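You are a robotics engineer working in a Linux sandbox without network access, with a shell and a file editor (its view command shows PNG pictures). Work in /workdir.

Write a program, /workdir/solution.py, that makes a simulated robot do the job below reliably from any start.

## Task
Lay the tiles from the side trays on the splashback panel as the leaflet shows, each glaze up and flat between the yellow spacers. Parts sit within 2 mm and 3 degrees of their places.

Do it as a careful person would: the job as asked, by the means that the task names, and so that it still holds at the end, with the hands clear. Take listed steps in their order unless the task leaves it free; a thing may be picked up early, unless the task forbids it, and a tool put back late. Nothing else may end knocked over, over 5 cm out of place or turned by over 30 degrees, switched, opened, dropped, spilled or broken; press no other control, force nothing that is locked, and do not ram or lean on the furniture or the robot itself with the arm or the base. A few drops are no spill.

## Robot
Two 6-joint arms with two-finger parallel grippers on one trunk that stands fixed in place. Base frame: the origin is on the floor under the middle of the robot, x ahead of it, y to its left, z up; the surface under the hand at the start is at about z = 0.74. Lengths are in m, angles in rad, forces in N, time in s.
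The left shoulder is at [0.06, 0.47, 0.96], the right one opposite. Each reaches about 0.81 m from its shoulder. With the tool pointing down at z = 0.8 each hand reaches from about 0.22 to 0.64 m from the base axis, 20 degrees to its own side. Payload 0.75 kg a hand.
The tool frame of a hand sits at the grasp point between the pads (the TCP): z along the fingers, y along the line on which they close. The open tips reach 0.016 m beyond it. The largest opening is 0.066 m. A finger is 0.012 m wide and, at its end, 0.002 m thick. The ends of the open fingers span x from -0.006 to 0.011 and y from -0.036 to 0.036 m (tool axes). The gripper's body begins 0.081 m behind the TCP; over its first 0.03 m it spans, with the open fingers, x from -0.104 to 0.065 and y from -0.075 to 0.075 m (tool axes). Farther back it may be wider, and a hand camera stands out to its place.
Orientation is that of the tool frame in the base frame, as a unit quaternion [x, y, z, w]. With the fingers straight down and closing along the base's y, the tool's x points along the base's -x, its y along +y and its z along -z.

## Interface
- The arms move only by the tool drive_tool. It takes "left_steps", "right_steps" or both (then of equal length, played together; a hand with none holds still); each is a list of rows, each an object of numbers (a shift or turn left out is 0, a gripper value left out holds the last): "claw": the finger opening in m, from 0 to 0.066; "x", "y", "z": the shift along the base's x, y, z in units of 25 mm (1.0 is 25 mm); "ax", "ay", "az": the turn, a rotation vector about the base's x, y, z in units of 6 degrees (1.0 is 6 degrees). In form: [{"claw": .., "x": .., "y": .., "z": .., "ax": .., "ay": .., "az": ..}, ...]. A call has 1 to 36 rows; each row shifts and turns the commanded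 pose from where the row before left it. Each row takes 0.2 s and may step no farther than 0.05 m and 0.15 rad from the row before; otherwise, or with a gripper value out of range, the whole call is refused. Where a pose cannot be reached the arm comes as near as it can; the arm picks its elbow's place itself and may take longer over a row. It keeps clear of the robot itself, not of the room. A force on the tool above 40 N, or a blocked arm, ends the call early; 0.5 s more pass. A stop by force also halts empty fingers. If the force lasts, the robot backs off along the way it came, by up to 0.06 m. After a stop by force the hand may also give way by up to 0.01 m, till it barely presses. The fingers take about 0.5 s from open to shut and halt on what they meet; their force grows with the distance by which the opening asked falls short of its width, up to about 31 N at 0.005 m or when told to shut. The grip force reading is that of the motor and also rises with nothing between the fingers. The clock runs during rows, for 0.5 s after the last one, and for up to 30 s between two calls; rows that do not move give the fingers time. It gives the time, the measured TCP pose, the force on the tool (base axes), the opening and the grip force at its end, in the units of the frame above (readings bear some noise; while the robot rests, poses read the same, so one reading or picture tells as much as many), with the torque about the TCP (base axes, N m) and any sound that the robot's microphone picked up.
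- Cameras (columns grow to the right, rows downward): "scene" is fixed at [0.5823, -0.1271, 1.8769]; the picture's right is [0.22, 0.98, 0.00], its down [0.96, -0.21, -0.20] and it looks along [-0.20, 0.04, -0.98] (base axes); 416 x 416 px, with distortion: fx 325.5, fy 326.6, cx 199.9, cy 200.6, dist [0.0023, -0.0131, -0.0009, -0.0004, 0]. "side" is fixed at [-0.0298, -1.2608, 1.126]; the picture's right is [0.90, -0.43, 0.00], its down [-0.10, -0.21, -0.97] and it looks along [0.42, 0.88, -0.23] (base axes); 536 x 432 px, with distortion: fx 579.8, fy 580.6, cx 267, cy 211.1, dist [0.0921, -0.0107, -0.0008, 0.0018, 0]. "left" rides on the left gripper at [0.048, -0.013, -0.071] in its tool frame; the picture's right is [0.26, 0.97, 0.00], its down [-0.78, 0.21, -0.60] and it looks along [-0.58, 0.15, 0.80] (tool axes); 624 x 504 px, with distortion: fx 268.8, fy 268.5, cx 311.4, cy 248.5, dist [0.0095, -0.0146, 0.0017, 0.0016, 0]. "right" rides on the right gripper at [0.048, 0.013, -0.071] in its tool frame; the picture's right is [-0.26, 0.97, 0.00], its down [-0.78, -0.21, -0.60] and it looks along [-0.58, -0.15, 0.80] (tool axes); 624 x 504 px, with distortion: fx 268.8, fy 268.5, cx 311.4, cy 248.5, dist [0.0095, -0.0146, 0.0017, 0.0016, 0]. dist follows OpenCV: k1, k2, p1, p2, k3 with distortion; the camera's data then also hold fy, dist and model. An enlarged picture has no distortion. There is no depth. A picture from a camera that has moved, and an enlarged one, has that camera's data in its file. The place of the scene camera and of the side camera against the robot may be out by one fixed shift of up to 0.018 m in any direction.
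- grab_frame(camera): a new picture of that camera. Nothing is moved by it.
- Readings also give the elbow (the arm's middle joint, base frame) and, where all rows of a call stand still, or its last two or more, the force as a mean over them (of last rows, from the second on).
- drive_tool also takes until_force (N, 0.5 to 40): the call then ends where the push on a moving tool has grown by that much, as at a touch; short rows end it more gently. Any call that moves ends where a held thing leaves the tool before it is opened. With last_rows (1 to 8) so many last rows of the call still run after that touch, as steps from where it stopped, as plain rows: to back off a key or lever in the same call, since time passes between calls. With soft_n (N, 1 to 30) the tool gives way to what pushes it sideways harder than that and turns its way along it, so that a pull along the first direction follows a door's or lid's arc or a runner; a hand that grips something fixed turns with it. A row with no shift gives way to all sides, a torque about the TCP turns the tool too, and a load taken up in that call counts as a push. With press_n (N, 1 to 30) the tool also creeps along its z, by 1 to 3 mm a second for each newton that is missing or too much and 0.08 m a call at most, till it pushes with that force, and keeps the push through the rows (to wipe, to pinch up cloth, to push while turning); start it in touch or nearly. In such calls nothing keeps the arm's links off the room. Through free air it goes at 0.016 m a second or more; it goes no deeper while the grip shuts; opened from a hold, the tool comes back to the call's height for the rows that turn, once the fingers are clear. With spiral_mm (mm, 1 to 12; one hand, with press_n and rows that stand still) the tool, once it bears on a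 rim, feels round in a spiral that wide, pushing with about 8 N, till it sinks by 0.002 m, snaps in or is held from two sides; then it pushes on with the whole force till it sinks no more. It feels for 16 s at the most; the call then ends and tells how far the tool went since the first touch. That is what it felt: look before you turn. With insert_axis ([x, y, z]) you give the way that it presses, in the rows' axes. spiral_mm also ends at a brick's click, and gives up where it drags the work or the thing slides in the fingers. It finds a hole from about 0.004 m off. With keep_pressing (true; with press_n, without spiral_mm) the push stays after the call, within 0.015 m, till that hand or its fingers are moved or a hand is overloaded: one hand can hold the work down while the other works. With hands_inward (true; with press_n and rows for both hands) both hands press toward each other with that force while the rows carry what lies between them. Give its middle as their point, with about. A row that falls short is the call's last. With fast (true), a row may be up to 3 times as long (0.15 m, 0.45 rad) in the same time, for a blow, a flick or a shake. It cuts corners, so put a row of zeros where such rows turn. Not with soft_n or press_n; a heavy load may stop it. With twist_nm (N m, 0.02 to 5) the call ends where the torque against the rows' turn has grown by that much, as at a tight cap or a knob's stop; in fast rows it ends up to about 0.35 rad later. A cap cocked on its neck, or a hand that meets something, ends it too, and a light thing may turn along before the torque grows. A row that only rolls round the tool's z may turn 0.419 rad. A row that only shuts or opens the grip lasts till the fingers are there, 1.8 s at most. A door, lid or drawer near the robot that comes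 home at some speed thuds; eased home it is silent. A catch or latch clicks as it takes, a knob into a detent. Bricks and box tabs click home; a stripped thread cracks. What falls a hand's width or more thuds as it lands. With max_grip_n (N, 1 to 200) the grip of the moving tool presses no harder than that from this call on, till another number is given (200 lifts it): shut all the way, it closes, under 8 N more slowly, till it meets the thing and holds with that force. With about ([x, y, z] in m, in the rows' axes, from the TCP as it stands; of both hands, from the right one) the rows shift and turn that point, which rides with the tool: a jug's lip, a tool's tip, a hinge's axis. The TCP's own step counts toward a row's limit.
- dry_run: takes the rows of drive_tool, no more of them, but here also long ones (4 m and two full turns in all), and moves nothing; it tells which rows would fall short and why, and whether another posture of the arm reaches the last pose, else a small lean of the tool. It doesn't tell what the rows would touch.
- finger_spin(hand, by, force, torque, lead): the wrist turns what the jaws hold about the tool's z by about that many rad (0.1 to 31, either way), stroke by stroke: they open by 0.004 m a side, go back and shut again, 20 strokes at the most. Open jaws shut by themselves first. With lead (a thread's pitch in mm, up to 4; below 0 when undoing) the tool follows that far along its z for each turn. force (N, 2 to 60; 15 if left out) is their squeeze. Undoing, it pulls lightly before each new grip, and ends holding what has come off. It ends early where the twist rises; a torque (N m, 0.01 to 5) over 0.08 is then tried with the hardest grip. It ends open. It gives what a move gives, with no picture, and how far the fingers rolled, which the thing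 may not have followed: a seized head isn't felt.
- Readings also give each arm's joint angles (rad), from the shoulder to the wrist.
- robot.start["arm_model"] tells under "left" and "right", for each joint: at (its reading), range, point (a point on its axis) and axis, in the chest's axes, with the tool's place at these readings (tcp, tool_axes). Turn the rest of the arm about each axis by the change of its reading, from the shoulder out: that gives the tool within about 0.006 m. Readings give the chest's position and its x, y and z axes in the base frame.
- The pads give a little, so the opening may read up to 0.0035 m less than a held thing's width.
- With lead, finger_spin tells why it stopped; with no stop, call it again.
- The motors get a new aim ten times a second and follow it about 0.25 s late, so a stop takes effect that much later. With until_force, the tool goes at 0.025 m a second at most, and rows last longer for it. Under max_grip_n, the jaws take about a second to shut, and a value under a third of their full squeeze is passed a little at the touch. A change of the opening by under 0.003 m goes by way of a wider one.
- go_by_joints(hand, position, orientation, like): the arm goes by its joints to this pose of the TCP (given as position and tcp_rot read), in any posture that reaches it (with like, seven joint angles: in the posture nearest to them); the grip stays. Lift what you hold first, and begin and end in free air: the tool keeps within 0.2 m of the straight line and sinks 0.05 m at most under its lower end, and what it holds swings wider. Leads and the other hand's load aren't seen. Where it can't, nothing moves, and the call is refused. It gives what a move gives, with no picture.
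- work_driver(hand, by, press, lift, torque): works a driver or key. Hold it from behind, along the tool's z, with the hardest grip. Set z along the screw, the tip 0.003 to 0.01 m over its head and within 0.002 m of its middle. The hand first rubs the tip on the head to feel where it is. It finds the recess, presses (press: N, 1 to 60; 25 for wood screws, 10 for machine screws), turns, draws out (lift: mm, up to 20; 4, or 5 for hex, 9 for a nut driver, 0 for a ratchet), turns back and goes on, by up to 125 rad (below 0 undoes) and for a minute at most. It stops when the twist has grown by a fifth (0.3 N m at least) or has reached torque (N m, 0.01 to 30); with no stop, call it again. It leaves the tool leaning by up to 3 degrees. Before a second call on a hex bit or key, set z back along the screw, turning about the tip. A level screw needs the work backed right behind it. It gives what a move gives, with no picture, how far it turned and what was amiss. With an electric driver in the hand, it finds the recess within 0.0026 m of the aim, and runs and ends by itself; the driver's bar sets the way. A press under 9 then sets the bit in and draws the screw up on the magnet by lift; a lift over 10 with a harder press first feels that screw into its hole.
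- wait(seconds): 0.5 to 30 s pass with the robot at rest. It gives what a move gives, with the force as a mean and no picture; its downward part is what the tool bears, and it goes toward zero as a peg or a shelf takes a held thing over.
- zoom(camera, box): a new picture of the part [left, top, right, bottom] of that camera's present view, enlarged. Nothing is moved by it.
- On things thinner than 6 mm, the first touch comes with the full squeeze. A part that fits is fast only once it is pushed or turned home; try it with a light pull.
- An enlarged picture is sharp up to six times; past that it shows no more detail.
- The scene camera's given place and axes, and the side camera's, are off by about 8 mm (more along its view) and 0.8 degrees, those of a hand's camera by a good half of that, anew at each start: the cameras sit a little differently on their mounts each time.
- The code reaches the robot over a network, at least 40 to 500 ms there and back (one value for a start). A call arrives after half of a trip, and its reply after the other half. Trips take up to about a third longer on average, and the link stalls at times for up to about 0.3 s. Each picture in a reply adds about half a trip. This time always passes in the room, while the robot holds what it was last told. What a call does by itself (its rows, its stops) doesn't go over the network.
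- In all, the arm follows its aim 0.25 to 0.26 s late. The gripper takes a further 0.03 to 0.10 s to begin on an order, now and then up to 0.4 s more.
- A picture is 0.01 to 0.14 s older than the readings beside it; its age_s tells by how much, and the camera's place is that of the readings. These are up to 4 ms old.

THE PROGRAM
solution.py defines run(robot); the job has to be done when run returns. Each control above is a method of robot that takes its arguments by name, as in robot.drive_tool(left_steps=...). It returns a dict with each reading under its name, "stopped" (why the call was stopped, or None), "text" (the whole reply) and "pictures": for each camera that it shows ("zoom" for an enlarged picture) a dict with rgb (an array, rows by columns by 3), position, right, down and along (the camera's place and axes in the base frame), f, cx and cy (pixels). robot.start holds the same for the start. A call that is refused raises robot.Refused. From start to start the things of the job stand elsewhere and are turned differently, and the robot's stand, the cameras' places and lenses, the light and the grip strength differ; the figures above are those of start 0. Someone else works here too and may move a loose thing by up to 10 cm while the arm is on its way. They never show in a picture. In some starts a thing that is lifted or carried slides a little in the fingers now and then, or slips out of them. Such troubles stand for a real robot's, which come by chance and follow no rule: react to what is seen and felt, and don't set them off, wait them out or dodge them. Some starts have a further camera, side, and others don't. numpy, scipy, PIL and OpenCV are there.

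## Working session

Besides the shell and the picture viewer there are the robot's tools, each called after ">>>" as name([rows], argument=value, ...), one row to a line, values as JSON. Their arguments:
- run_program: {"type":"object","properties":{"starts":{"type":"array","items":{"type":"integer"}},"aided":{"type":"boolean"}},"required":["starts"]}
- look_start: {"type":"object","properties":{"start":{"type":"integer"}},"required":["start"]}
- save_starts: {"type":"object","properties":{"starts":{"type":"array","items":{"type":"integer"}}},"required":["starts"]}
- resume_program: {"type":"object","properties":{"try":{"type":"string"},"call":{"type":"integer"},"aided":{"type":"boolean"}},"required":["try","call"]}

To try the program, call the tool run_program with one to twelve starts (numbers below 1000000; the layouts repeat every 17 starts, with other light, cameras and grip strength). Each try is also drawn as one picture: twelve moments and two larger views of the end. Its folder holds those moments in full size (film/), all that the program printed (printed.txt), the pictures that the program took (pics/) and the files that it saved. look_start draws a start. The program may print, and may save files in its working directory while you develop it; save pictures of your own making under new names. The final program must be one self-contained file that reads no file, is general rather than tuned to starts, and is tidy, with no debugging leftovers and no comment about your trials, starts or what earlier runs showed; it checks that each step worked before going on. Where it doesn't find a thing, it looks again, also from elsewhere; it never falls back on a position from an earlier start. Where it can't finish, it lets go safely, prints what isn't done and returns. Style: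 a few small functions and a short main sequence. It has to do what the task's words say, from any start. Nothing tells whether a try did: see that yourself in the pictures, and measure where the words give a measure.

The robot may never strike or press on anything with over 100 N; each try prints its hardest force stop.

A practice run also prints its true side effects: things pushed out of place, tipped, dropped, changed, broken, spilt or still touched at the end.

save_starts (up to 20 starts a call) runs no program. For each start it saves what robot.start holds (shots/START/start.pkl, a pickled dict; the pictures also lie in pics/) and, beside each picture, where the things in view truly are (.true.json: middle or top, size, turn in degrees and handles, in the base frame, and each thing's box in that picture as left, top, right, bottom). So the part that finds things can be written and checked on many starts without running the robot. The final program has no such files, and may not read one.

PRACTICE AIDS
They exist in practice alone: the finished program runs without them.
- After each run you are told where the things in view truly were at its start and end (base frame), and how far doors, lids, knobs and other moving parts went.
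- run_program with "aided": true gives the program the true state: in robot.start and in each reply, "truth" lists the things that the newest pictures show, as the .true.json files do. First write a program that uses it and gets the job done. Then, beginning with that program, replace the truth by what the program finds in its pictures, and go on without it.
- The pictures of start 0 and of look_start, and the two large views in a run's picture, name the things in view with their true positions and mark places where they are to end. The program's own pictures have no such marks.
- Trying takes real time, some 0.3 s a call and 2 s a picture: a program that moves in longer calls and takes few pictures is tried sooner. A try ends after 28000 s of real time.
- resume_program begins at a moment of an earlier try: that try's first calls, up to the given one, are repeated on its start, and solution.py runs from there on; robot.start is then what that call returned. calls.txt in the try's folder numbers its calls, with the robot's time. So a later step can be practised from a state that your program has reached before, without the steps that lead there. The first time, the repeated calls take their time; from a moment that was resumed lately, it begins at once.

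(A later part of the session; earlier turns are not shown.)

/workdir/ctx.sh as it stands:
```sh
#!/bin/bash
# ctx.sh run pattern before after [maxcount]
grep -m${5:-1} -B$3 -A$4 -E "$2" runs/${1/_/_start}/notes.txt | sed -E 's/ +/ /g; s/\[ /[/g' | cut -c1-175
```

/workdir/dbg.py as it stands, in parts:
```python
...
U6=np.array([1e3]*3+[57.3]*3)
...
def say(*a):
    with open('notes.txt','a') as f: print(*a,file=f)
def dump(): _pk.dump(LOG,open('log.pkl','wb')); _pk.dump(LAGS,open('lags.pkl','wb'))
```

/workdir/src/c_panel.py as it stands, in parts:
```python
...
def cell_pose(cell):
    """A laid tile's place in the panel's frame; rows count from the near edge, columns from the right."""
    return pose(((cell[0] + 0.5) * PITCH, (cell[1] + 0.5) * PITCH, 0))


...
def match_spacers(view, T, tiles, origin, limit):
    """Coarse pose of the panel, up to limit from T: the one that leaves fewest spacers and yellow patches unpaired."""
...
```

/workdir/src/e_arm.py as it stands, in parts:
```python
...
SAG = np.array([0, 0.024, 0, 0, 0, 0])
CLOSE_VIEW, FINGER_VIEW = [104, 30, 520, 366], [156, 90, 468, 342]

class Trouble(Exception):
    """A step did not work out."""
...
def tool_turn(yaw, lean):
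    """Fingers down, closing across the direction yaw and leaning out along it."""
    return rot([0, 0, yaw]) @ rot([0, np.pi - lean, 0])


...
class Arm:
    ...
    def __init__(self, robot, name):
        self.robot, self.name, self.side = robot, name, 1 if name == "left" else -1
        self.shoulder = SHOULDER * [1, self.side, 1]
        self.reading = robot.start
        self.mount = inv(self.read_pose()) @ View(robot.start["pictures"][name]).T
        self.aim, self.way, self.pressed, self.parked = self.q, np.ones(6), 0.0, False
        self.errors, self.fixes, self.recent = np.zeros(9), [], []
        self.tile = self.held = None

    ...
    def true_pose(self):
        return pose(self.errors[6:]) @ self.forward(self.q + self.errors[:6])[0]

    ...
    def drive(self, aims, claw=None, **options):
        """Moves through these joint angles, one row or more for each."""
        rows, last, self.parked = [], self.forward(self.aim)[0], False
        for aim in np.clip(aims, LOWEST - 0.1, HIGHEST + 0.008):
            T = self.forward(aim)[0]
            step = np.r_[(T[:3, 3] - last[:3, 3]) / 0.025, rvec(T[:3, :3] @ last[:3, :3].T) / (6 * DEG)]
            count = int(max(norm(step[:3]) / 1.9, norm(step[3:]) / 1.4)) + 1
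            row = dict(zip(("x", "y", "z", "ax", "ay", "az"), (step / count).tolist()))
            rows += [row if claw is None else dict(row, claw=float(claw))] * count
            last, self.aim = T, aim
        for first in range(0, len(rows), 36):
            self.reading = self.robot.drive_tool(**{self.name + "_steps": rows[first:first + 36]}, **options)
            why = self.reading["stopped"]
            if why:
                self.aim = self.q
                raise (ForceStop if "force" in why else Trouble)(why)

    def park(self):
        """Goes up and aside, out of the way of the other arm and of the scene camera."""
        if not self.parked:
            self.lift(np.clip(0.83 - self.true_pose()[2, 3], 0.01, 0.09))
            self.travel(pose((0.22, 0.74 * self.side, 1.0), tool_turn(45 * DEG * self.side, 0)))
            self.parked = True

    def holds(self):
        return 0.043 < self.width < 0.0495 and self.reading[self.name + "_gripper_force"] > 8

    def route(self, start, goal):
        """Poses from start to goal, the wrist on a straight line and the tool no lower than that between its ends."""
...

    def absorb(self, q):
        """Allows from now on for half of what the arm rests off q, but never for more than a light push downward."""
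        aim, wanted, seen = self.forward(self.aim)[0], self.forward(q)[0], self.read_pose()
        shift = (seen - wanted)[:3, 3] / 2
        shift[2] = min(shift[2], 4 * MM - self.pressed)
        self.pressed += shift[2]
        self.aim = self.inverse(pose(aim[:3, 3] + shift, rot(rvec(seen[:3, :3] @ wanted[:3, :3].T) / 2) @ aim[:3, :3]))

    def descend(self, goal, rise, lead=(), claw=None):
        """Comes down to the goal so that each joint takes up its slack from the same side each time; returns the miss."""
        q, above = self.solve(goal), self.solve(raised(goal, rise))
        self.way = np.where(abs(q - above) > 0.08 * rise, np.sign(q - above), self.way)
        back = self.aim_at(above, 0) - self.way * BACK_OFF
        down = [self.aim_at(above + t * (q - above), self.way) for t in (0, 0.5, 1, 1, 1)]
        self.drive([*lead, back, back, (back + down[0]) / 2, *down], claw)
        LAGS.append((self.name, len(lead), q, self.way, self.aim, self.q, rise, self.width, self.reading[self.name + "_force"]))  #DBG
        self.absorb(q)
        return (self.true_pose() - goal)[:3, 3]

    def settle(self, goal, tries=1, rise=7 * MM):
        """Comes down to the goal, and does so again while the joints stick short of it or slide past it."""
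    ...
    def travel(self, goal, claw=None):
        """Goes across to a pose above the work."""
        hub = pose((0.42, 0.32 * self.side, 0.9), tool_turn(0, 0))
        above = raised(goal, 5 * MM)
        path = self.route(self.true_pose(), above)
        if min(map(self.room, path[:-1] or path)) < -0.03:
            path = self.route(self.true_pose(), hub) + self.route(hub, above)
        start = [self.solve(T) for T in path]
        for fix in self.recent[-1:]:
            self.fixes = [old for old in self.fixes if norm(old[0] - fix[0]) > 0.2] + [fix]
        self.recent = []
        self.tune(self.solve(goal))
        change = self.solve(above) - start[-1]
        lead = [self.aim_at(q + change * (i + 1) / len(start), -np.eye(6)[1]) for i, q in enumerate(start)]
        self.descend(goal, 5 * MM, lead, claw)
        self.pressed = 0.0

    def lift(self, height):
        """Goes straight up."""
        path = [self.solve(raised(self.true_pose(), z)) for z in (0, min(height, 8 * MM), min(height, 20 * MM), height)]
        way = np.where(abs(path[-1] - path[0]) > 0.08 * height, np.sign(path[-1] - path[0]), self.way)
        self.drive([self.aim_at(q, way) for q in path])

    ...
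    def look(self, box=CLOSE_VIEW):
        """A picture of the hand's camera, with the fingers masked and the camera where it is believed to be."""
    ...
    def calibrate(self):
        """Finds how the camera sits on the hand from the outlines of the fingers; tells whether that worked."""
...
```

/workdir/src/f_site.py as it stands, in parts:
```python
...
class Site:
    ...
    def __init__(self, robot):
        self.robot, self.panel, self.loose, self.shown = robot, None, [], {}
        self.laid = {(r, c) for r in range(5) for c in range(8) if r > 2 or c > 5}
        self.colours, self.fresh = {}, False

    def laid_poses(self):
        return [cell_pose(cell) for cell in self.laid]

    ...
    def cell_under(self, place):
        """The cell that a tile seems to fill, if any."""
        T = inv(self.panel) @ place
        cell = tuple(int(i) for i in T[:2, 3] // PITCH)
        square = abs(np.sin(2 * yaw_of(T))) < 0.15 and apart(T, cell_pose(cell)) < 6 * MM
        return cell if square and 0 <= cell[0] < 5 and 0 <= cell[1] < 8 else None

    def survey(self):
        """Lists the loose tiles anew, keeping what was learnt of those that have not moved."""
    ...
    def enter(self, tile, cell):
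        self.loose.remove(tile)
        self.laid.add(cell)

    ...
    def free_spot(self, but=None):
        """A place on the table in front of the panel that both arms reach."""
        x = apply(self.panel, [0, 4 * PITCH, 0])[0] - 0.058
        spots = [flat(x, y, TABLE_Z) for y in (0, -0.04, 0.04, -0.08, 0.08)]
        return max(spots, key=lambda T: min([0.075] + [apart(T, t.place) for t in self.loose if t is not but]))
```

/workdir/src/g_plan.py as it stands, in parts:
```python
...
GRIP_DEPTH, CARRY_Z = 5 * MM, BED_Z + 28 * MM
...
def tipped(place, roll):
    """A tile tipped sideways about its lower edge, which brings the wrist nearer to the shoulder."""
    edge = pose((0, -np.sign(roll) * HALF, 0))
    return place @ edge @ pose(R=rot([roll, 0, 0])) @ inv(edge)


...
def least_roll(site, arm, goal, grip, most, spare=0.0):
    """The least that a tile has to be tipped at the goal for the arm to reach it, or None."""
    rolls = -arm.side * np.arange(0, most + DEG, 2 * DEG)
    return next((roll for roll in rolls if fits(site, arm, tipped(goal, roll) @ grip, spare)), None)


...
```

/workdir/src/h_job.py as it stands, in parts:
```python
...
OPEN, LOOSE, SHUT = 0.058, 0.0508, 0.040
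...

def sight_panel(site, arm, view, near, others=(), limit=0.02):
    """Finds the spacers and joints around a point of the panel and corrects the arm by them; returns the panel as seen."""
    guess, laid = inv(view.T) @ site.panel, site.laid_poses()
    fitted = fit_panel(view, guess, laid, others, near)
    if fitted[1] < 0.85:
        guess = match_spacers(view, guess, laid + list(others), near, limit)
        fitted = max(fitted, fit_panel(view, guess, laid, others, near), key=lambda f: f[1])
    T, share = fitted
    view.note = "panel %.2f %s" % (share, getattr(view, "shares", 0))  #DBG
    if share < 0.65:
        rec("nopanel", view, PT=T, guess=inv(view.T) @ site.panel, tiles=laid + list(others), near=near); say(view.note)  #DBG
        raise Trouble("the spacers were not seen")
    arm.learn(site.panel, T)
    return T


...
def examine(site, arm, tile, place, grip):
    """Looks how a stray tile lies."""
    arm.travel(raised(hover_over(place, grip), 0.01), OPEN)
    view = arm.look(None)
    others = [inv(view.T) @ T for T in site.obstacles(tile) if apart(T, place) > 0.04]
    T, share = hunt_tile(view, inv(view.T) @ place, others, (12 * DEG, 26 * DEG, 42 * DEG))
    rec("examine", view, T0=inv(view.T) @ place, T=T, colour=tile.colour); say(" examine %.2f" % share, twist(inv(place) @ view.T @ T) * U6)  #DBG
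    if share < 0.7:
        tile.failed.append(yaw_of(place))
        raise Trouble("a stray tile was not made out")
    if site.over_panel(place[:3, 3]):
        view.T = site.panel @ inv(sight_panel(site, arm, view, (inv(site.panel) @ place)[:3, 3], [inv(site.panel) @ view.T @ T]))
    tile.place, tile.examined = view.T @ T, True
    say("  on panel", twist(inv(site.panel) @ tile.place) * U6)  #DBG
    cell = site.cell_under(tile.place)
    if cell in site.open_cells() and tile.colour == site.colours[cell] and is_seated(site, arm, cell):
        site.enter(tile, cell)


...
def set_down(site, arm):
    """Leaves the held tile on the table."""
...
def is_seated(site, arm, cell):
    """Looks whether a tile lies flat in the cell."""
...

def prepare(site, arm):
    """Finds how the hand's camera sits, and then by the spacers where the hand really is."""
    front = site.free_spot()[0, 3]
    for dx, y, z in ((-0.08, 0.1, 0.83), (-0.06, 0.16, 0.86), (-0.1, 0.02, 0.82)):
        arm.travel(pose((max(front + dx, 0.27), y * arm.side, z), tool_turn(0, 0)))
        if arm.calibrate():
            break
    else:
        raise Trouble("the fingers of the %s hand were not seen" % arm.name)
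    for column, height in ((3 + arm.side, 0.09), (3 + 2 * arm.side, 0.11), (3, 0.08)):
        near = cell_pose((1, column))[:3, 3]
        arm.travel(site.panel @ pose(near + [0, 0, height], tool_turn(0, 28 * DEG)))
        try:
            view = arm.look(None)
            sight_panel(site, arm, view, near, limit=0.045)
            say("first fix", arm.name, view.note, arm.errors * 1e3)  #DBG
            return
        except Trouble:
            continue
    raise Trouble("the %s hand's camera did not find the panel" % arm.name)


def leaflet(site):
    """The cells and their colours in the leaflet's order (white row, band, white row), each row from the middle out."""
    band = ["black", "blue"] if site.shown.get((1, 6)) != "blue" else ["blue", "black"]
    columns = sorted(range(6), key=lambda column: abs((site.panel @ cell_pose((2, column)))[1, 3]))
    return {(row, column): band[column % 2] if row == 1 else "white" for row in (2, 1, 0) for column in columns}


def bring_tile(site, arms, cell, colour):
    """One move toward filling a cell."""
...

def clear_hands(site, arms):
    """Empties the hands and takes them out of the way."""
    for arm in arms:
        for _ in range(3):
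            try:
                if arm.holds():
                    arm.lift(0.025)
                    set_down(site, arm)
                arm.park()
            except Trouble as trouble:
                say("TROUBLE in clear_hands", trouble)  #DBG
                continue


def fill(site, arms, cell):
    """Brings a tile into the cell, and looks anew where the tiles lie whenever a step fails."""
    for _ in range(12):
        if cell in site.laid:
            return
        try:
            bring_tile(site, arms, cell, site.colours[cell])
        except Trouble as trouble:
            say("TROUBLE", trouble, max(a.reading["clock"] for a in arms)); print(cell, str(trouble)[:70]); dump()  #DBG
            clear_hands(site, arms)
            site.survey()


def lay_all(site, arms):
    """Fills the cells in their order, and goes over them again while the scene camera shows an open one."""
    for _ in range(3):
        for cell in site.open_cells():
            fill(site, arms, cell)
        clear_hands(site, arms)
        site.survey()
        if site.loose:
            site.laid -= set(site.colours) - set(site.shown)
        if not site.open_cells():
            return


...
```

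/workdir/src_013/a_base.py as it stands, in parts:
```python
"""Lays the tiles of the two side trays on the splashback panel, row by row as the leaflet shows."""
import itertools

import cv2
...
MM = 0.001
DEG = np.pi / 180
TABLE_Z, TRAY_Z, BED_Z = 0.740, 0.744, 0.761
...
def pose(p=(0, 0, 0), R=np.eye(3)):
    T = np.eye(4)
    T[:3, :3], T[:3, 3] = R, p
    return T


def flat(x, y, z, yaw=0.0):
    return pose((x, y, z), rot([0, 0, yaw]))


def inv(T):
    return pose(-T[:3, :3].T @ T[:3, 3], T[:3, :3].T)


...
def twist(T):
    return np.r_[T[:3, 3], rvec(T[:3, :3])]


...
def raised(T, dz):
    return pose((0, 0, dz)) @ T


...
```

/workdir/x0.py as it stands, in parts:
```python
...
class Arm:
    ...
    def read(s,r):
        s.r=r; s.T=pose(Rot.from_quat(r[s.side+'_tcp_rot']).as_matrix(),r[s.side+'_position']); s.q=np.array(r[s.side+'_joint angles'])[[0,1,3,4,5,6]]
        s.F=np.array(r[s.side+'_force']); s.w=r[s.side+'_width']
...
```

```bash
cd /workdir && python3 - <<'EOF'
def sub(path, old, new, count=1):
    s=open(path).read()
    assert old in s, (path, old)
    open(path,'w').write(s.replace(old,new,count))
E='src/e_arm.py'
sub(E,"[104, 30, 520, 366]","[104, 0, 520, 336]")
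sub(E,'''    def absorb(self, q):
        """Allows from now on for half of what the arm rests off q, but never for more than a light push downward."""
''','''    def absorb(self, q, in_air):
        """Allows from now on for half of what the arm rests off q; near the work, for no more than a light push."""
''')
sub(E,'''        shift[2] = min(shift[2], 4 * MM - self.pressed)
        self.pressed += shift[2]
''','''        if not in_air:
            shift[2] = min(shift[2], 4 * MM - self.pressed)
        self.pressed = 0.0 if in_air else self.pressed + shift[2]
''')
sub(E,"        self.absorb(q)\n","        self.absorb(q, in_air=len(lead) > 0)\n")
sub(E,'''        self.descend(goal, 5 * MM, lead, claw)
        self.pressed = 0.0
''','''        self.descend(goal, 5 * MM, lead, claw)
''')
sub(E,"                self.aim = self.q\n","                self.aim = self.q - SAG / 2\n")
sub(E,"self.aim, self.way, self.pressed, self.parked = self.q, np","self.aim, self.way, self.pressed, self.parked = self.q - SAG / 2, np")
H='src/h_job.py'
sub(H,"def sight_panel(site, arm, view, near, others=(), limit=0.02):","def sight_panel(site, arm, view, near, others=()):")
sub(H,"near, limit)\n","near, 0.02)\n")
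s=open(H).read()
a,b=s.index("def prepare"),s.index("def leaflet")
s=s[:a]+'''def check_camera(site, arm):
    """Finds how the hand's camera sits, with the bare table behind the fingers."""
    front = site.free_spot()[0, 3]
    for dx, y, z in ((-0.08, 0.1, 0.83), (-0.06, 0.16, 0.86), (-0.1, 0.02, 0.82)):
        arm.travel(pose((max(front + dx, 0.27), y * arm.side, z), tool_turn(0, 0)))
        if arm.calibrate():
            return
    raise Trouble("the fingers of the %s hand were not seen" % arm.name)


def take_bearings(site, arm):
    """Finds by the whole pattern of the spacers where the hand really is."""
    arm.errors, arm.fixes, arm.recent = np.zeros(9), [], []
    for row, column, height in ((0, 3 + arm.side, 0.10), (-1, 3 + 2 * arm.side, 0.08), (1, 3 + arm.side, 0.09)):
        arm.travel(site.panel @ cell_pose((row, column)) @ pose((0, 0, height), tool_turn(0, 28 * DEG)))
        view, near = arm.look(None), cell_pose((1, column))[:3, 3]
        view.T = site.panel @ inv(match_spacers(view, inv(view.T) @ site.panel, site.laid_poses(), near, 0.061))
        try:
            sight_panel(site, arm, view, near)
        except Trouble:
            continue
        say("first fix", arm.name, view.note, arm.errors * 1e3)  #DBG
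        arm.park()
        return
    raise Trouble("the %s hand's camera did not find the panel" % arm.name)


'''+s[b:]
a,b=s.index("def clear_hands"),s.index("def lay_all")
s=s[:a]+'''def clear_hands(site, arms):
    """Empties the hands and takes them out of the way."""
    for arm, _ in itertools.product(arms, range(3)):
        with contextlib.suppress(Trouble):
            if arm.holds():
                arm.lift(0.025)
                set_down(site, arm)
            arm.park()


def fill(site, arms, cell):
    """Brings a tile into the cell; after a step that fails, it looks anew where the tiles and the hands are."""
    failures = 0
    for _ in range(12):
        if cell in site.laid or failures > 6:
            return
        try:
            bring_tile(site, arms, cell, site.colours[cell])
        except Trouble as trouble:
            say("TROUBLE", trouble, max(a.reading["clock"] for a in arms)); print(cell, str(trouble)[:50]); dump()  #DBG
            failures, site.patience = failures + 1, site.patience - 1
            if site.patience < 0:
                raise
            clear_hands(site, arms)
            for arm in arms if failures % 3 == 0 else ():
                take_bearings(site, arm)
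            site.survey()


'''+s[b:]
s=s.replace('''            prepare(site, arm)
            arm.park()
''','''            check_camera(site, arm)
            take_bearings(site, arm)
''')
s=s.replace("    cell = site.cell_under(tile.place)\n    if cell in site.open","    cell = site.cell_under(tile.shown)\n    if cell in site.open")
open(H,'w').write(s)
sub('src/a_base.py',"import itertools\n","import contextlib\nimport itertools\n")
sub('src/f_site.py',"self.colours, self.fresh = {}, False","self.colours, self.fresh, self.patience = {}, False, 30")
EOF
cat > sab.py <<'EOF'

# dev only: deliberate drops and bad releases, to practise the recovery
_lay, _done, _rng = lay, set(), None
def lay(site, arm, cell):
    global _rng
    if _rng is None: _rng = np.random.default_rng(int(abs(site.panel[0, 3]) * 1e7))
    if cell in _done or len(_done) >= 18 or _rng.random() > SAB_P: 
        _done.add(cell); return _lay(site, arm, cell)
    _done.add(cell)
    C, grip = cell_pose(cell), inv(arm.mount @ arm.held)
    roll = least_roll(site, arm, raised(site.panel @ C, 3 * MM), grip, 12 * DEG) or 0
    end = site.panel @ tipped(raised(C, CARRY_Z - BED_Z), roll) @ grip
    if _rng.random() < SAB_DROP:
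        path = arm.route(arm.true_pose(), end)
        T = path[int(_rng.uniform(0.35, 1) * len(path))]
        arm.travel(pose(np.r_[_rng.uniform(-.015, .005), _rng.uniform(-.015, .015), 0]) @ T)
        say("SABOTAGE drop", twist(inv(site.panel) @ arm.true_pose() @ inv(grip)) * U6)
        arm.grip(OPEN)
        raise Trouble("SAB dropped")
    a, r = _rng.uniform(0, 2 * np.pi), _rng.uniform(2, 4) * MM
    arm.travel(end)
    view = arm.look(); sight_panel(site, arm, view, C[:3, 3], [inv(site.panel) @ view.T @ arm.held])
    goal = site.panel @ tipped(raised(C @ flat(r * np.cos(a), r * np.sin(a), 0), 7 * MM), roll) @ grip
    arm.settle(raised(goal, 4 * MM)); view = arm.look(); sight_panel(site, arm, view, C[:3, 3], [inv(site.panel) @ view.T @ arm.held])
    arm.settle(goal, 2)
    say("SABOTAGE offset", twist(inv(site.panel @ C) @ arm.true_pose() @ inv(grip)) * U6)
    arm.grip(LOOSE); arm.lift(0.025)
    if not is_seated(site, arm, cell): raise Trouble("SAB not flat")
    say("SAB seated anyway"); site.enter(arm.tile, cell)
SAB_P, SAB_DROP = 0.5, 0.5
EOF
./mk.sh sab.py
```

```text
(no output)
```

>>> run_program(starts=[5,11,12,14])

```text
start 5: the program ran to its end; ended at 1667 s after 743 calls; force stops 2, the hardest at 40 N; side effects: none; picture: runs/015_start5/film.png
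truly, at the start (base frame, m): small black tile middle [0.613, 0.326, 0.749], turned -75.0 degrees; small black tile middle [0.541, 0.295, 0.749], turned 89.0 degrees; small black tile middle [0.472, 0.292, 0.749], turned -77.0 degrees; small blue tile middle [0.596, 0.395, 0.749], turned -79.0 degrees; small blue tile middle [0.526, 0.379, 0.749], turned -77.0 degrees; small blue tile middle [0.441, 0.365, 0.749], turned -100.0 degrees; small white tile middle [0.713, -0.47, 0.749], turned -83.0 degrees; small white tile middle [0.641, -0.48, 0.749], turned -83.0 degrees; small white tile middle [0.571, -0.491, 0.749], turned -84.0 degrees; small white tile middle [0.499, -0.5, 0.749], turned -85.0 degrees; small white tile middle [0.702, -0.399, 0.749], turned -79.0 degrees; small white tile middle [0.63, -0.41, 0.749], turned -83.0 degrees; small white tile middle [0.561, -0.419, 0.749], turned -80.0 degrees; small white tile middle [0.49, -0.429, 0.749], turned -84.0 degrees; small white tile middle [0.692, -0.33, 0.749], turned -81.0 degrees; small white tile middle [0.621, -0.34, 0.749], turned -81.0 degrees
truly, at the end (base frame, m): small black tile middle [0.496, 0.016, 0.766], turned -90.0 degrees; small black tile middle [0.495, -0.087, 0.766], turned 90.0 degrees; small black tile middle [0.496, -0.191, 0.766], turned -90.0 degrees; small blue tile middle [0.495, 0.067, 0.766], turned -90.0 degrees; small blue tile middle [0.495, -0.035, 0.766], turned -180.0 degrees; small blue tile middle [0.496, -0.138, 0.766], turned -90.0 degrees; small white tile middle [0.547, 0.016, 0.766], turned -90.0 degrees; small white tile middle [0.546, 0.067, 0.766], turned -90.0 degrees; small white tile middle [0.546, -0.191, 0.766], turned -90.0 degrees; small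 white tile middle [0.444, -0.087, 0.766], turned -90.0 degrees; small white tile middle [0.547, -0.035, 0.766], turned -90.0 degrees; small white tile middle [0.547, -0.087, 0.766], turned -90.0 degrees; small white tile middle [0.445, -0.035, 0.766], turned -90.0 degrees; small white tile middle [0.444, -0.191, 0.766], turned -90.0 degrees; small white tile middle [0.444, 0.015, 0.766], turned -90.0 degrees; small white tile middle [0.547, -0.138, 0.766], turned -90.0 degrees
(2, 4) stopped in row 3 (right hand): the force on the to
(2, 4) a tile is not where it was
(2, 4) the fingers did not get down beside a tile
(2, 1) SAB dropped
(1, 5) SAB dropped
(1, 3) SAB dropped
(1, 2) SAB dropped
(0, 4) SAB dropped
(0, 1) SAB not flat
(0, 0) SAB not flat
laid 18

start 11: the program ran to its end; ended at 1229 s after 680 calls; force stops 0; side effects: none; picture: runs/015_start11/film.png
truly, at the start (base frame, m): small black tile middle [0.614, 0.365, 0.749], turned -72.0 degrees; small black tile middle [0.544, 0.344, 0.749], turned -73.0 degrees; small black tile middle [0.455, 0.325, 0.749], turned -71.0 degrees; small blue tile middle [0.593, 0.433, 0.749], turned -76.0 degrees; small blue tile middle [0.524, 0.412, 0.749], turned -74.0 degrees; small blue tile middle [0.456, 0.392, 0.749], turned -73.0 degrees; small white tile middle [0.54, -0.502, 0.749], turned -109.0 degrees; small white tile middle [0.471, -0.479, 0.749], turned -110.0 degrees; small white tile middle [0.404, -0.456, 0.749], turned -111.0 degrees; small white tile middle [0.336, -0.432, 0.749], turned -112.0 degrees; small white tile middle [0.562, -0.434, 0.749], turned -106.0 degrees; small white tile middle [0.493, -0.411, 0.749], turned -110.0 degrees; small white tile middle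 [0.427, -0.388, 0.749], turned -107.0 degrees; small white tile middle [0.359, -0.364, 0.749], turned -111.0 degrees; small white tile middle [0.585, -0.368, 0.749], turned -108.0 degrees; small white tile middle [0.519, -0.327, 0.749], turned -106.0 degrees
truly, at the end (base frame, m): small black tile middle [0.496, 0.016, 0.766], turned -90.0 degrees; small black tile middle [0.496, -0.087, 0.766], turned -90.0 degrees; small black tile middle [0.495, -0.191, 0.766], turned -90.0 degrees; small blue tile middle [0.496, -0.035, 0.766], turned -90.0 degrees; small blue tile middle [0.495, 0.067, 0.766], turned -90.0 degrees; small blue tile middle [0.495, -0.138, 0.766], turned -90.0 degrees; small white tile middle [0.547, -0.088, 0.766], turned -90.0 degrees; small white tile middle [0.444, -0.035, 0.766], turned -90.0 degrees; small white tile middle [0.444, -0.139, 0.766], turned -180.0 degrees; small white tile middle [0.444, -0.19, 0.766], turned 179.0 degrees; small white tile middle [0.544, 0.067, 0.769], turned -91.0 degrees; small white tile middle [0.547, -0.139, 0.766], turned -90.0 degrees; small white tile middle [0.444, 0.016, 0.766], turned -90.0 degrees; small white tile middle [0.444, -0.087, 0.766], turned -90.0 degrees; small white tile middle [0.547, 0.016, 0.766], turned -90.0 degrees; small white tile middle [0.547, -0.035, 0.766], turned 180.0 degrees
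(2, 4) a tile cannot be laid as it is held
(2, 3) SAB not flat
(2, 0) SAB dropped
(1, 3) stopped in row 7 (left hand): the held thing left 
(1, 3) a tile slipped out of the fingers
(1, 3) SAB dropped
(1, 2) SAB dropped
(1, 1) SAB dropped
(0, 4) stopped in row 10 (right hand): the held thing lef
(0, 2) stopped in row 1 (right hand): the held thing left
laid 18

start 12: the program ran to its end; ended at 1505 s after 840 calls; force stops 0; side effects: none; picture: runs/015_start12/film.png
truly, at the start (base frame, m): small black tile middle [0.57, 0.319, 0.749], turned -80.0 degrees; small black tile middle [0.498, 0.308, 0.749], turned -81.0 degrees; small black tile middle [0.427, 0.297, 0.749], turned -82.0 degrees; small blue tile middle [0.558, 0.389, 0.749], turned -84.0 degrees; small blue tile middle [0.487, 0.379, 0.749], turned -82.0 degrees; small blue tile middle [0.418, 0.368, 0.749], turned -81.0 degrees; small white tile middle [0.593, -0.481, 0.749], turned 176.0 degrees; small white tile middle [0.504, -0.477, 0.749], turned -81.0 degrees; small white tile middle [0.434, -0.489, 0.749], turned -83.0 degrees; small white tile middle [0.363, -0.5, 0.749], turned -84.0 degrees; small white tile middle [0.563, -0.394, 0.749], turned -78.0 degrees; small white tile middle [0.491, -0.406, 0.749], turned -82.0 degrees; small white tile middle [0.422, -0.418, 0.749], turned -79.0 degrees; small white tile middle [0.351, -0.429, 0.749], turned -83.0 degrees; small white tile middle [0.551, -0.325, 0.749], turned -80.0 degrees; small white tile middle [0.48, -0.337, 0.749], turned -80.0 degrees
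truly, at the end (base frame, m): small black tile middle [0.496, 0.016, 0.766], turned -90.0 degrees; small black tile middle [0.496, -0.088, 0.766], turned -90.0 degrees; small black tile middle [0.495, -0.191, 0.766], turned -90.0 degrees; small blue tile middle [0.495, -0.035, 0.766], turned 179.0 degrees; small blue tile middle [0.496, 0.067, 0.766], turned -90.0 degrees; small blue tile middle [0.496, -0.138, 0.766], turned -90.0 degrees; small white tile middle [0.547, 0.015, 0.766], turned -180.0 degrees; small white tile middle [0.547, -0.138, 0.766], turned -90.0 degrees; small white tile middle [0.547, -0.191, 0.766], turned -90.0 degrees; small white tile middle [0.444, -0.138, 0.766], turned 0.0 degrees; small white tile middle [0.547, 0.068, 0.766], turned 0.0 degrees; small white tile middle [0.444, 0.015, 0.766], turned 0.0 degrees; small white tile middle [0.444, 0.067, 0.766], turned 0.0 degrees; small white tile middle [0.444, -0.191, 0.766], turned 0.0 degrees; small white tile middle [0.548, -0.035, 0.766], turned 0.0 degrees; small white tile middle [0.547, -0.088, 0.766], turned -90.0 degrees
(2, 5) SAB dropped
(2, 2) SAB not flat
(2, 2) the fingers did not get down beside a tile
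(2, 2) a tile slipped out of the fingers
(2, 0) SAB dropped
(1, 3) SAB dropped
(1, 5) SAB dropped
(1, 2) stopped in row 9 (right hand): the held thing left
(1, 2) stopped in row 4 (right hand): the held thing left
(1, 0) stopped in row 17 (left hand): the held thing left
(1, 0) SAB not flat
(0, 4) SAB not flat
(0, 3) stopped in row 9 (right hand): the held thing left
(0, 3) stopped in row 11 (right hand): the held thing lef
(0, 2) SAB not flat
(0, 0) SAB dropped
laid 18

start 14: the program ran to its end; ended at 1270 s after 692 calls; force stops 1, the hardest at 40 N; side effects: none; picture: runs/015_start14/film.png
truly, at the start (base frame, m): small black tile middle [0.532, 0.296, 0.749], turned -80.0 degrees; small black tile middle [0.464, 0.273, 0.749], turned -11.0 degrees; small black tile middle [0.389, 0.274, 0.749], turned -81.0 degrees; small blue tile middle [0.52, 0.367, 0.749], turned -84.0 degrees; small blue tile middle [0.449, 0.356, 0.749], turned -82.0 degrees; small blue tile middle [0.38, 0.345, 0.749], turned -80.0 degrees; small white tile middle [0.581, -0.523, 0.749], turned -99.0 degrees; small white tile middle [0.509, -0.512, 0.749], turned -99.0 degrees; small white tile middle [0.439, -0.503, 0.749], turned -100.0 degrees; small white tile middle [0.368, -0.492, 0.749], turned -101.0 degrees; small white tile middle [0.59, -0.451, 0.749], turned -95.0 degrees; small white tile middle [0.518, -0.441, 0.749], turned -99.0 degrees; small white tile middle [0.449, -0.431, 0.749], turned -96.0 degrees; small white tile middle [0.378, -0.421, 0.749], turned -100.0 degrees; small white tile middle [0.6, -0.382, 0.749], turned -97.0 degrees; small white tile middle [0.529, -0.372, 0.749], turned -97.0 degrees
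truly, at the end (base frame, m): small black tile middle [0.496, -0.034, 0.766], turned -90.0 degrees; small black tile middle [0.495, -0.137, 0.766], turned 0.0 degrees; small black tile middle [0.495, -0.241, 0.766], turned -90.0 degrees; small blue tile middle [0.496, 0.017, 0.766], turned -90.0 degrees; small blue tile middle [0.496, -0.085, 0.766], turned 180.0 degrees; small blue tile middle [0.495, -0.189, 0.766], turned 0.0 degrees; small white tile middle [0.547, -0.085, 0.766], turned -90.0 degrees; small white tile middle [0.547, -0.241, 0.766], turned -180.0 degrees; small white tile middle [0.444, -0.085, 0.766], turned 180.0 degrees; small white tile middle [0.444, -0.241, 0.766], turned -180.0 degrees; small white tile middle [0.547, 0.018, 0.766], turned -90.0 degrees; small white tile middle [0.547, -0.188, 0.766], turned -180.0 degrees; small white tile middle [0.444, 0.018, 0.766], turned -180.0 degrees; small white tile middle [0.444, -0.188, 0.766], turned -90.0 degrees; small white tile middle [0.547, -0.034, 0.766], turned 180.0 degrees; small white tile middle [0.547, -0.137, 0.766], turned -180.0 degrees
(2, 5) stopped in row 4 (right hand): the held thing left
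(2, 3) a tile is not where it was
(2, 3) SAB not flat
(2, 2) SAB not flat
(2, 1) SAB dropped
(2, 0) SAB dropped
(1, 3) SAB not flat
(1, 2) SAB dropped
(1, 0) SAB not flat
(0, 2) stopped in row 9 (right hand): the held thing left
(0, 2) stopped in row 4 (right hand): the held thing left
(0, 1) SAB dropped
laid 18
```

```bash
cd /workdir; for r in 5 11 12 14; do echo == $r; grep -A3 "SABOTAGE offset" runs/015_start$r/notes.txt | grep -v "^--" | grep -vE "^MOVE|TROUBLE|^ spot|SAB seated" | sed -E 's/ +/ /g; s/\[ /[/g' | paste - - - | cut -c1-230; done; ./ctx.sh 015_5 "FORCE STOP" 6 8 1;  ./ctx.sh 015_14 "FORCE STOP" 4 3 1
```

```text
== 5
SABOTAGE offset [2.37 2.14 7.84 0.21 -0.36 -0.2 ]	 level 0.95 [0.02 -0.29 0.06 0. -0.02 -0.02]	 laid 0.95 panel 0.94 [1. 0.88 147. ] [0.02 -0.29 0.06 0. -0.02 -0.02] white
SABOTAGE offset [-2.37 -2.13 6.37 0.16 -0.07 -0.06]	 level 0.23 [-0.01 -0.14 -0.01 0. 0. 0.03]	 laid 0.72 panel 0.92 [0.93 0.9 157. ] [-0.25 -0.71 0.18 -1.04 4.03 0.95] white
SABOTAGE offset [-0.19 2.5 6.77 -0.02 -0.48 -0.07]	 level 0.43 [0.1 -0.42 0.03 0. 0. -0.04]	 laid 0.60 panel 0.91 [0.99 0.83 130. ] [0.26 2.49 0.69 0.19 0.18 0.43] white
== 11
SABOTAGE offset [4.2 -1.12 8.18 -0.04 -0.06 0.04]	 level 0.22 [-0. 0.56 0.02 -0. -0. 0.17]	 laid 0.22 panel 0.86 [0.98 0.73 121. ] [-0. 0.56 0.02 -0. -0. 0.17] black
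SABOTAGE offset [-3.74 -0.74 8.1 -0.12 -0.06 -0.14]	 level 0.34 [-0.19 -0.33 -0.01 -0. -0.01 0.06]	 laid 0.63 panel 0.65 [0.27 0.17 62. ] [-0.5 -0.61 0.75 1.43 -0.57 1.64] white
SABOTAGE offset [-1.72 2.4 7.96 0.17 -0.04 0.13]	 level 1.00 [0.4 -0.1 0.04 0. -0.01 0.07]	 laid 1.00 panel 0.89 [1. 0.78 164. ] [0.4 -0.1 0.04 0. -0.01 0.07] white
SABOTAGE offset [-0.37 -2.1 6.48 0.16 0.15 0.15]	 level 0.87 [0.06 -0.13 -0.03 -0. 0.01 -0.3 ]	 laid 0.87 panel 0.85 [1. 0.71 67. ] [0.06 -0.13 -0.03 -0. 0.01 -0.3 ] blue
SABOTAGE offset [0.26 1.95 8.27 -0.07 -0.05 0.09]	 level 0.95 [-0.17 -0.12 0. 0. 0. -0.12]	 laid 0.95 panel 0.85 [0.88 0.82 40. ] [-0.17 -0.12 0. 0. 0. -0.12] white
SABOTAGE offset [1.74 -0.27 7.26 -0.1 0.24 0.05]	 level 1.00 [0.15 0.16 0.05 0. -0.01 -0.33]	 laid 1.00 panel 0.92 [1. 0.85 111. ] [0.15 0.16 0.05 0. -0.01 -0.33] white
== 12
SABOTAGE offset [-2.12 1.88 6.7 0.1 -0.17 -0.21]	 level 0.29 [-0.13 -0.13 0.01 0. -0. 0.1 ]	 laid 0.64 panel 0.83 [0.72 0.49 123. ] [-0.4 1.09 -1.26 -0.13 3.17 -1.78] white
SABOTAGE offset [1.12 -1.85 7.99 0. -0.16 0.14]	 level 0.94 [0.02 -0.14 0.02 0. -0.01 0.08]	 laid 0.94 panel 0.86 [1. 0.71 148. ] [0.02 -0.14 0.02 0. -0.01 0.08] white
SABOTAGE offset [-3.01 0.52 6.72 -0.32 0.2 -0.22]	 level 0.48 [-0.18 -0.15 -0.01 0.01 -0. -0.18]	 laid 0.64 panel 0.85 [0.84 0.86 119. ] [-0.58 0.27 -1.48 -0.86 3.16 -1.05] black
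SABOTAGE offset [-1.68 -3.74 6.46 -0.27 0.4 -0.27]	 level 0.39 [0.51 -0.6 0.04 0.01 0. 0. ]	 laid 1.00 panel 0.93 [0.97 0.9 212. ] [-0.41 -3.92 2.61 -5.13 -0.19 -1.58] white
SABOTAGE offset [1.6 -4.37 6.89 -0.14 0.15 0.06]	 level 0.17 [0.16 0.08 0.01 0. 0. -0.01]	 laid 0.97 panel 0.89 [0.97 0.82 154. ] [0.37 -4.74 2.58 -4.46 -0.28 1.29] white
== 14
SABOTAGE offset [-3.38 -2.47 6. -0.02 0.31 -0.24]	 level 0.17 [-0.1 -0.22 -0.01 0. -0. 0.02]	 laid 0.65 panel 0.86 [0.85 0.87 149. ] [-1.09 -2.26 1.48 -0.16 -3.83 -0.23] white
SABOTAGE offset [-3.96 -1.24 6.47 0.04 -0.19 -0.17]	 level 0.17 [-0.07 0.01 -0. 0. -0. 0. ]	 laid 0.62 panel 0.88 [0.89 0.87 157. ] [-1.04 -0.29 -1.93 -0.06 2.36 1.78] white
SABOTAGE offset [3.27 1.09 7.51 0.15 0.32 -0.04]	 level 0.30 [-0. -0.49 0.05 -0. -0. -0.15]	 laid 0.97 panel 0.90 [1. 0.79 98. ] [2.19 0.29 2.28 -0.46 -4.74 1.9 ] blue
SABOTAGE offset [-2.98 -2.43 6.4 -0.04 0.13 0.13]	 level 0.36 [-0.08 0.22 -0.01 -0. 0. 0.01]	 laid 0.53 panel 0.88 [0.91 0.86 127. ] [0.01 -0.34 -0.36 -0.51 2.43 0.61] black
 held 0.99 0.00 [-0.03 0.03 -0.05 -0.01 0.01 -0.01] depth 4.6 0.0467
 lay 1 roll 6 panel 0.99 [0.99 0.98 166. ] [0.64 -1.6 -1.96 -0.49 -0.16 0.01] aside 1.41 above 1.0 [4.1, 3.6, 3.8] 1.341
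 held 0.93 0.00 [-0.04 0.01 -0.05 -0.01 0. -0.01] depth 4.6 0.0467
 lay 2 roll 6 panel 0.96 [0.97 0.95 161. ] [1.46 3.56 2.71 0.43 -0.29 0.04] aside 3.28 above 6.2 [1.5, 0.9, 3.2] 1.362
 held 0.95 0.00 [-0.04 -0. -0.05 -0. -0. -0.01] depth 4.6 0.0467
 lay 3 roll 6 panel 0.99 [0.99 1. 129. ] [0.75 -0.98 0.89 -0.12 -0.2 -0.24] aside 1.18 above 3.8 [-6.0, -9.0, 4.2] 1.351
FORCE STOP stopped in row 3 (right hand): the force on the tool passed its limit at 40 N (the readings are from after the stop); the commanded pose is now the measured one [0.
TROUBLE stopped in row 3 (right hand): the force on the tool passed its limit at 40 N (the readings are from after the stop); the commanded pose is now the measured one 118.2
survey 18 whi*0.387,-0.004(0.76 1.95 1.07) unshown []
MOVE (2, 4) white right direct [386.82 -4.08 0. ] lean 42 back -0 t 138.4
 examine 1.00 [-3.75 4.16 -4.25 -0.85 0.08 0.15]
 on panel [-57. 243.62 -21.25 -0.85 0.07 0.52]
MOVE (2, 4) white right direct [383.07 0.09 0.15] lean 42 back -0 t 151.2
 spot 0.17 [1.03 -0. 1.85 0.71 -0.34 -0.42] 0.93
TROUBLE a tile is not where it was 157.2
 held 0.81 0.80 [-0.03 0.07 -0.03 -0.01 0.02 0. ] depth 5.2 0.0469
 lay 0 roll 0 panel 0.95 [0.97 0.94 188. ] [0.83 1.6 -3.66 -0.31 0.03 0.15] aside 1.66 above -0.1 [1.2, -3.3, 4.0] 1.300
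 held 0.95 0.00 [-0.04 0.03 -0.02 -0.02 0.03 0.03] depth 5.2 0.0469
 lay 1 roll 0 panel 0.92 [0.96 0.87 171. ] [0.77 2.37 -2.95 0.07 0.13 -0. ] aside 2.37 above 0.5 [-10.1, 17.2, 3.9] 1.328
FORCE STOP stopped in row 3 (left hand): the force on the tool passed its limit at 40 N (the readings are from after the stop); the commanded pose is now the measured one [-1.
 held 0.84 0.84 [0.71 0.08 0.05 -0.39 -7.25 0.09] depth 5.1 0.0469
 lay 2 roll 0 panel 0.95 [0.97 0.93 147. ] [1.69 -0.25 0.02 -0.37 -7.75 0.05] aside 1.92 above 6.8 [-9.9, 17.2, 7.6] 1.347
 held 0.92 0.92 [1.33 -0.05 -0.34 -0.43 -6.85 0.03] depth 4.5 0.0469
```

```bash
cd /workdir && ./ctx.sh 015_5 "did not get down" 9 3 1; echo; ./ctx.sh 015_12 "did not get down" 10 12 1; echo;  ./ctx.sh 015_11 "cannot be laid" 12 2 1
```

```text
MOVE (2, 4) white left direct [395.82 87.42 0. ] lean 45 back -0 t 68.0
 examine 1.00 [-15.62 12.73 -3.62 -0.49 0.88 1.16]
 on panel [-60.51 343.67 -20.62 -0.49 0.88 1.54]
MOVE (2, 4) white right direct [380.21 100.15 91.17] lean 42 back -0 t 166.9
 spot 1.00 [-1.73 -13.35 0.26 -0.39 0.01 -1.75] 1.45
 pick 0 1.00 [-1.75 2.02 -4.21] [0.22 -0.2 0.22] white [63. 70. 62.] [48. 47. 35.] [-10.5, -13.6, 6.5]
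 pick 1 1.00 [0.86 0.33 3.38] [0.06 0.02 0.1 ] white [63. 70. 62.] [48. 47. 36.] [-14.9, -21.8, 16.0]
 pick 2 1.00 [1.16 0.08 3.88] [0.07 0.02 0. ] white [61. 69. 62.] [46. 45. 34.] [-9.6, -13.8, 13.9]
 pick 3 1.00 [0.36 0.26 3.38] [0.09 -0.08 0.22] white [66. 74. 66.] [52. 50. 39.] [-15.2, -22.6, 15.7]
TROUBLE the fingers did not get down beside a tile 233.9
first fix right panel 0.99 [1. 0.97 251. ] [-17.87 -0.11 10.19 -40.59 -24.26 -62.96 7.48 -14.34 -0.41]
first fix left panel 0.95 [1. 0.89 257. ] [-6.15 15.45 -20.67 18.3 -17.13 -5.55 13.69 -26.67 -0.87]
survey 18 whi*0.396,0.087(0.75 2.21 1.08) unshown []

 examine 0.99 [4.28 6.11 3.36 7.92 -0.09 -2.36]
 on panel [125.15 129.56 2.64 5.45 5.56 88.39]
 level 0.12 [0.36 0.06 0.02 0. -0. 0.03]
 laid 0.60 panel 0.87 [0.91 0.83 193. ] [-3.02 1.08 1.12 0.11 -0.26 -1.67] black
MOVE (2, 2) white right direct [539.15 -84.92 87.32] lean 34 back -0 t 338.5
 spot 0.93 [0.39 0.4 0.02 -0.52 0.44 -0.21] 0.21
 pick 0 0.92 [-0.66 0.92 -0.76] [-0.04 -0.01 0.18] white [74. 73. 63.] [55. 47. 34.] [-3.1, -2.4, 4.3]
 pick 1 0.91 [-0.79 0.48 1.72] [-0.03 -0.11 0.45] white [76. 75. 65.] [55. 48. 34.] [-21.6, -14.0, 12.4]
 pick 2 0.94 [2.12 3.34 -1.57] [0.07 -0.11 0.08] white [74. 74. 64.] [54. 47. 34.] [-11.6, -6.6, 5.7]
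 pick 3 0.93 [0.26 -0.21 2.96] [-0.01 0.08 0.12] white [80. 79. 68.] [58. 51. 36.] [-11.1, -9.5, 11.7]
TROUBLE the fingers did not get down beside a tile 372.0
survey 15 whi*0.540,-0.085(0.73 1.91 0.98) unshown []
MOVE (2, 2) white right direct [540.25 -84.74 0. ] lean 18 back 1 t 380.1
 examine 1.00 [-0.76 -0.78 1.48 -0.27 5.49 -3.23]
 on panel [125.24 129.23 1.78 -0.34 5.75 -2.15]
 level 0.33 [-0.1 -0.19 0.01 -0. -0. 0.04]
 laid 0.64 panel 0.82 [0.51 0.43 123. ] [-1.05 0.8 -1.6 -0.32 3.21 -2.11] white
MOVE (2, 2) white right direct [539.24 -85.25 -3.22] lean 26 back -0 t 389.8
 spot 1.00 [-0.39 0.17 -0.1 0.09 0.24 0.04] 0.12
 pick 0 1.00 [-0.84 -1.84 -1.49] [-0.03 -0.68 0. ] white [105. 104. 92.] [83. 72. 56.] [-2.9, -2.1, 4.0]
 pick 1 1.00 [-0.07 -0.71 1.66] [0.02 -0.14 0.01] white [97. 95. 84.] [78. 68. 52.] [-10.0, -8.5, 9.6]
 pick 2 1.00 [-0.97 -0.5 1.29] [-0.15 -0.08 -0.11] white [93. 92. 81.] [75. 65. 49.] [5.1, 6.0, 11.2]
TROUBLE a tile slipped out of the fingers 417.9

 spot 1.00 [-7.3 -1.62 2.14 0.25 -0.85 -0.88] 1.45
 pick 0 0.98 [0.09 -0.2 -1.24] [-0.05 -0.24 -0.06] white [75. 79. 75.] [55. 51. 42.] [-7.2, -3.4, 5.4]
 pick 1 1.00 [0.3 -0.34 -0.18] [-0.06 -0.13 0.03] white [81. 85. 81.] [59. 56. 46.] [-7.9, -4.2, 5.5]
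 held 1.00 0.00 [-0.16 -0.06 -0.26 -0.11 0.08 -0.06] depth 4.9 0.0468
 held 0.87 0.87 [-0. -0.02 -0.02 -0. -0. 0.02] depth 4.9 0.0468
 lay 0 roll 4 panel 0.98 [0.98 0.98 163. ] [3.49 -3.91 -7.46 -0.67 1.53 1.52] aside 4.15 above -3.8 [-12.6, -17.2, 4.4] 1.332
 held 0.88 0.87 [-0.01 -0.02 -0.01 -0. 0.01 0.01] depth 4.9 0.0468
 lay 1 roll 4 panel 0.99 [0.99 0.99 167. ] [1.69 -0.53 -0.02 0.16 -0.05 0.05] aside 1.71 above 3.1 [-4.5, -6.7, 4.7] 1.355
 held 0.99 0.99 [0.83 0.06 -0.01 0.2 -6.9 -0.07] depth 4.9 0.0468
 lay 2 roll 4 panel 0.98 [0.97 0.98 132. ] [1.15 1.01 0.11 0.29 -7.03 -0.06] aside 1.35 above 6.3 [-13.1, -19.7, 5.1] 1.374
 held 0.92 0.92 [2.26 0.09 -0.11 0.19 -13.49 -0.11] depth 4.4 0.0468
 lay 3 roll 6 panel 0.98 [0.98 0.98 149. ] [1.11 2.24 2.73 0.63 -13.59 0.02] aside 2.58 above 11.9 [-12.7, -16.7, 6.5] 1.372
TROUBLE a tile cannot be laid as it is held 96.2
survey 18 whi*0.383,-0.004(0.77 2.32 1.01) unshown []
MOVE (2, 4) white left direct [382.58 -3.73 0. ] lean 42 back -0 t 59.1
```

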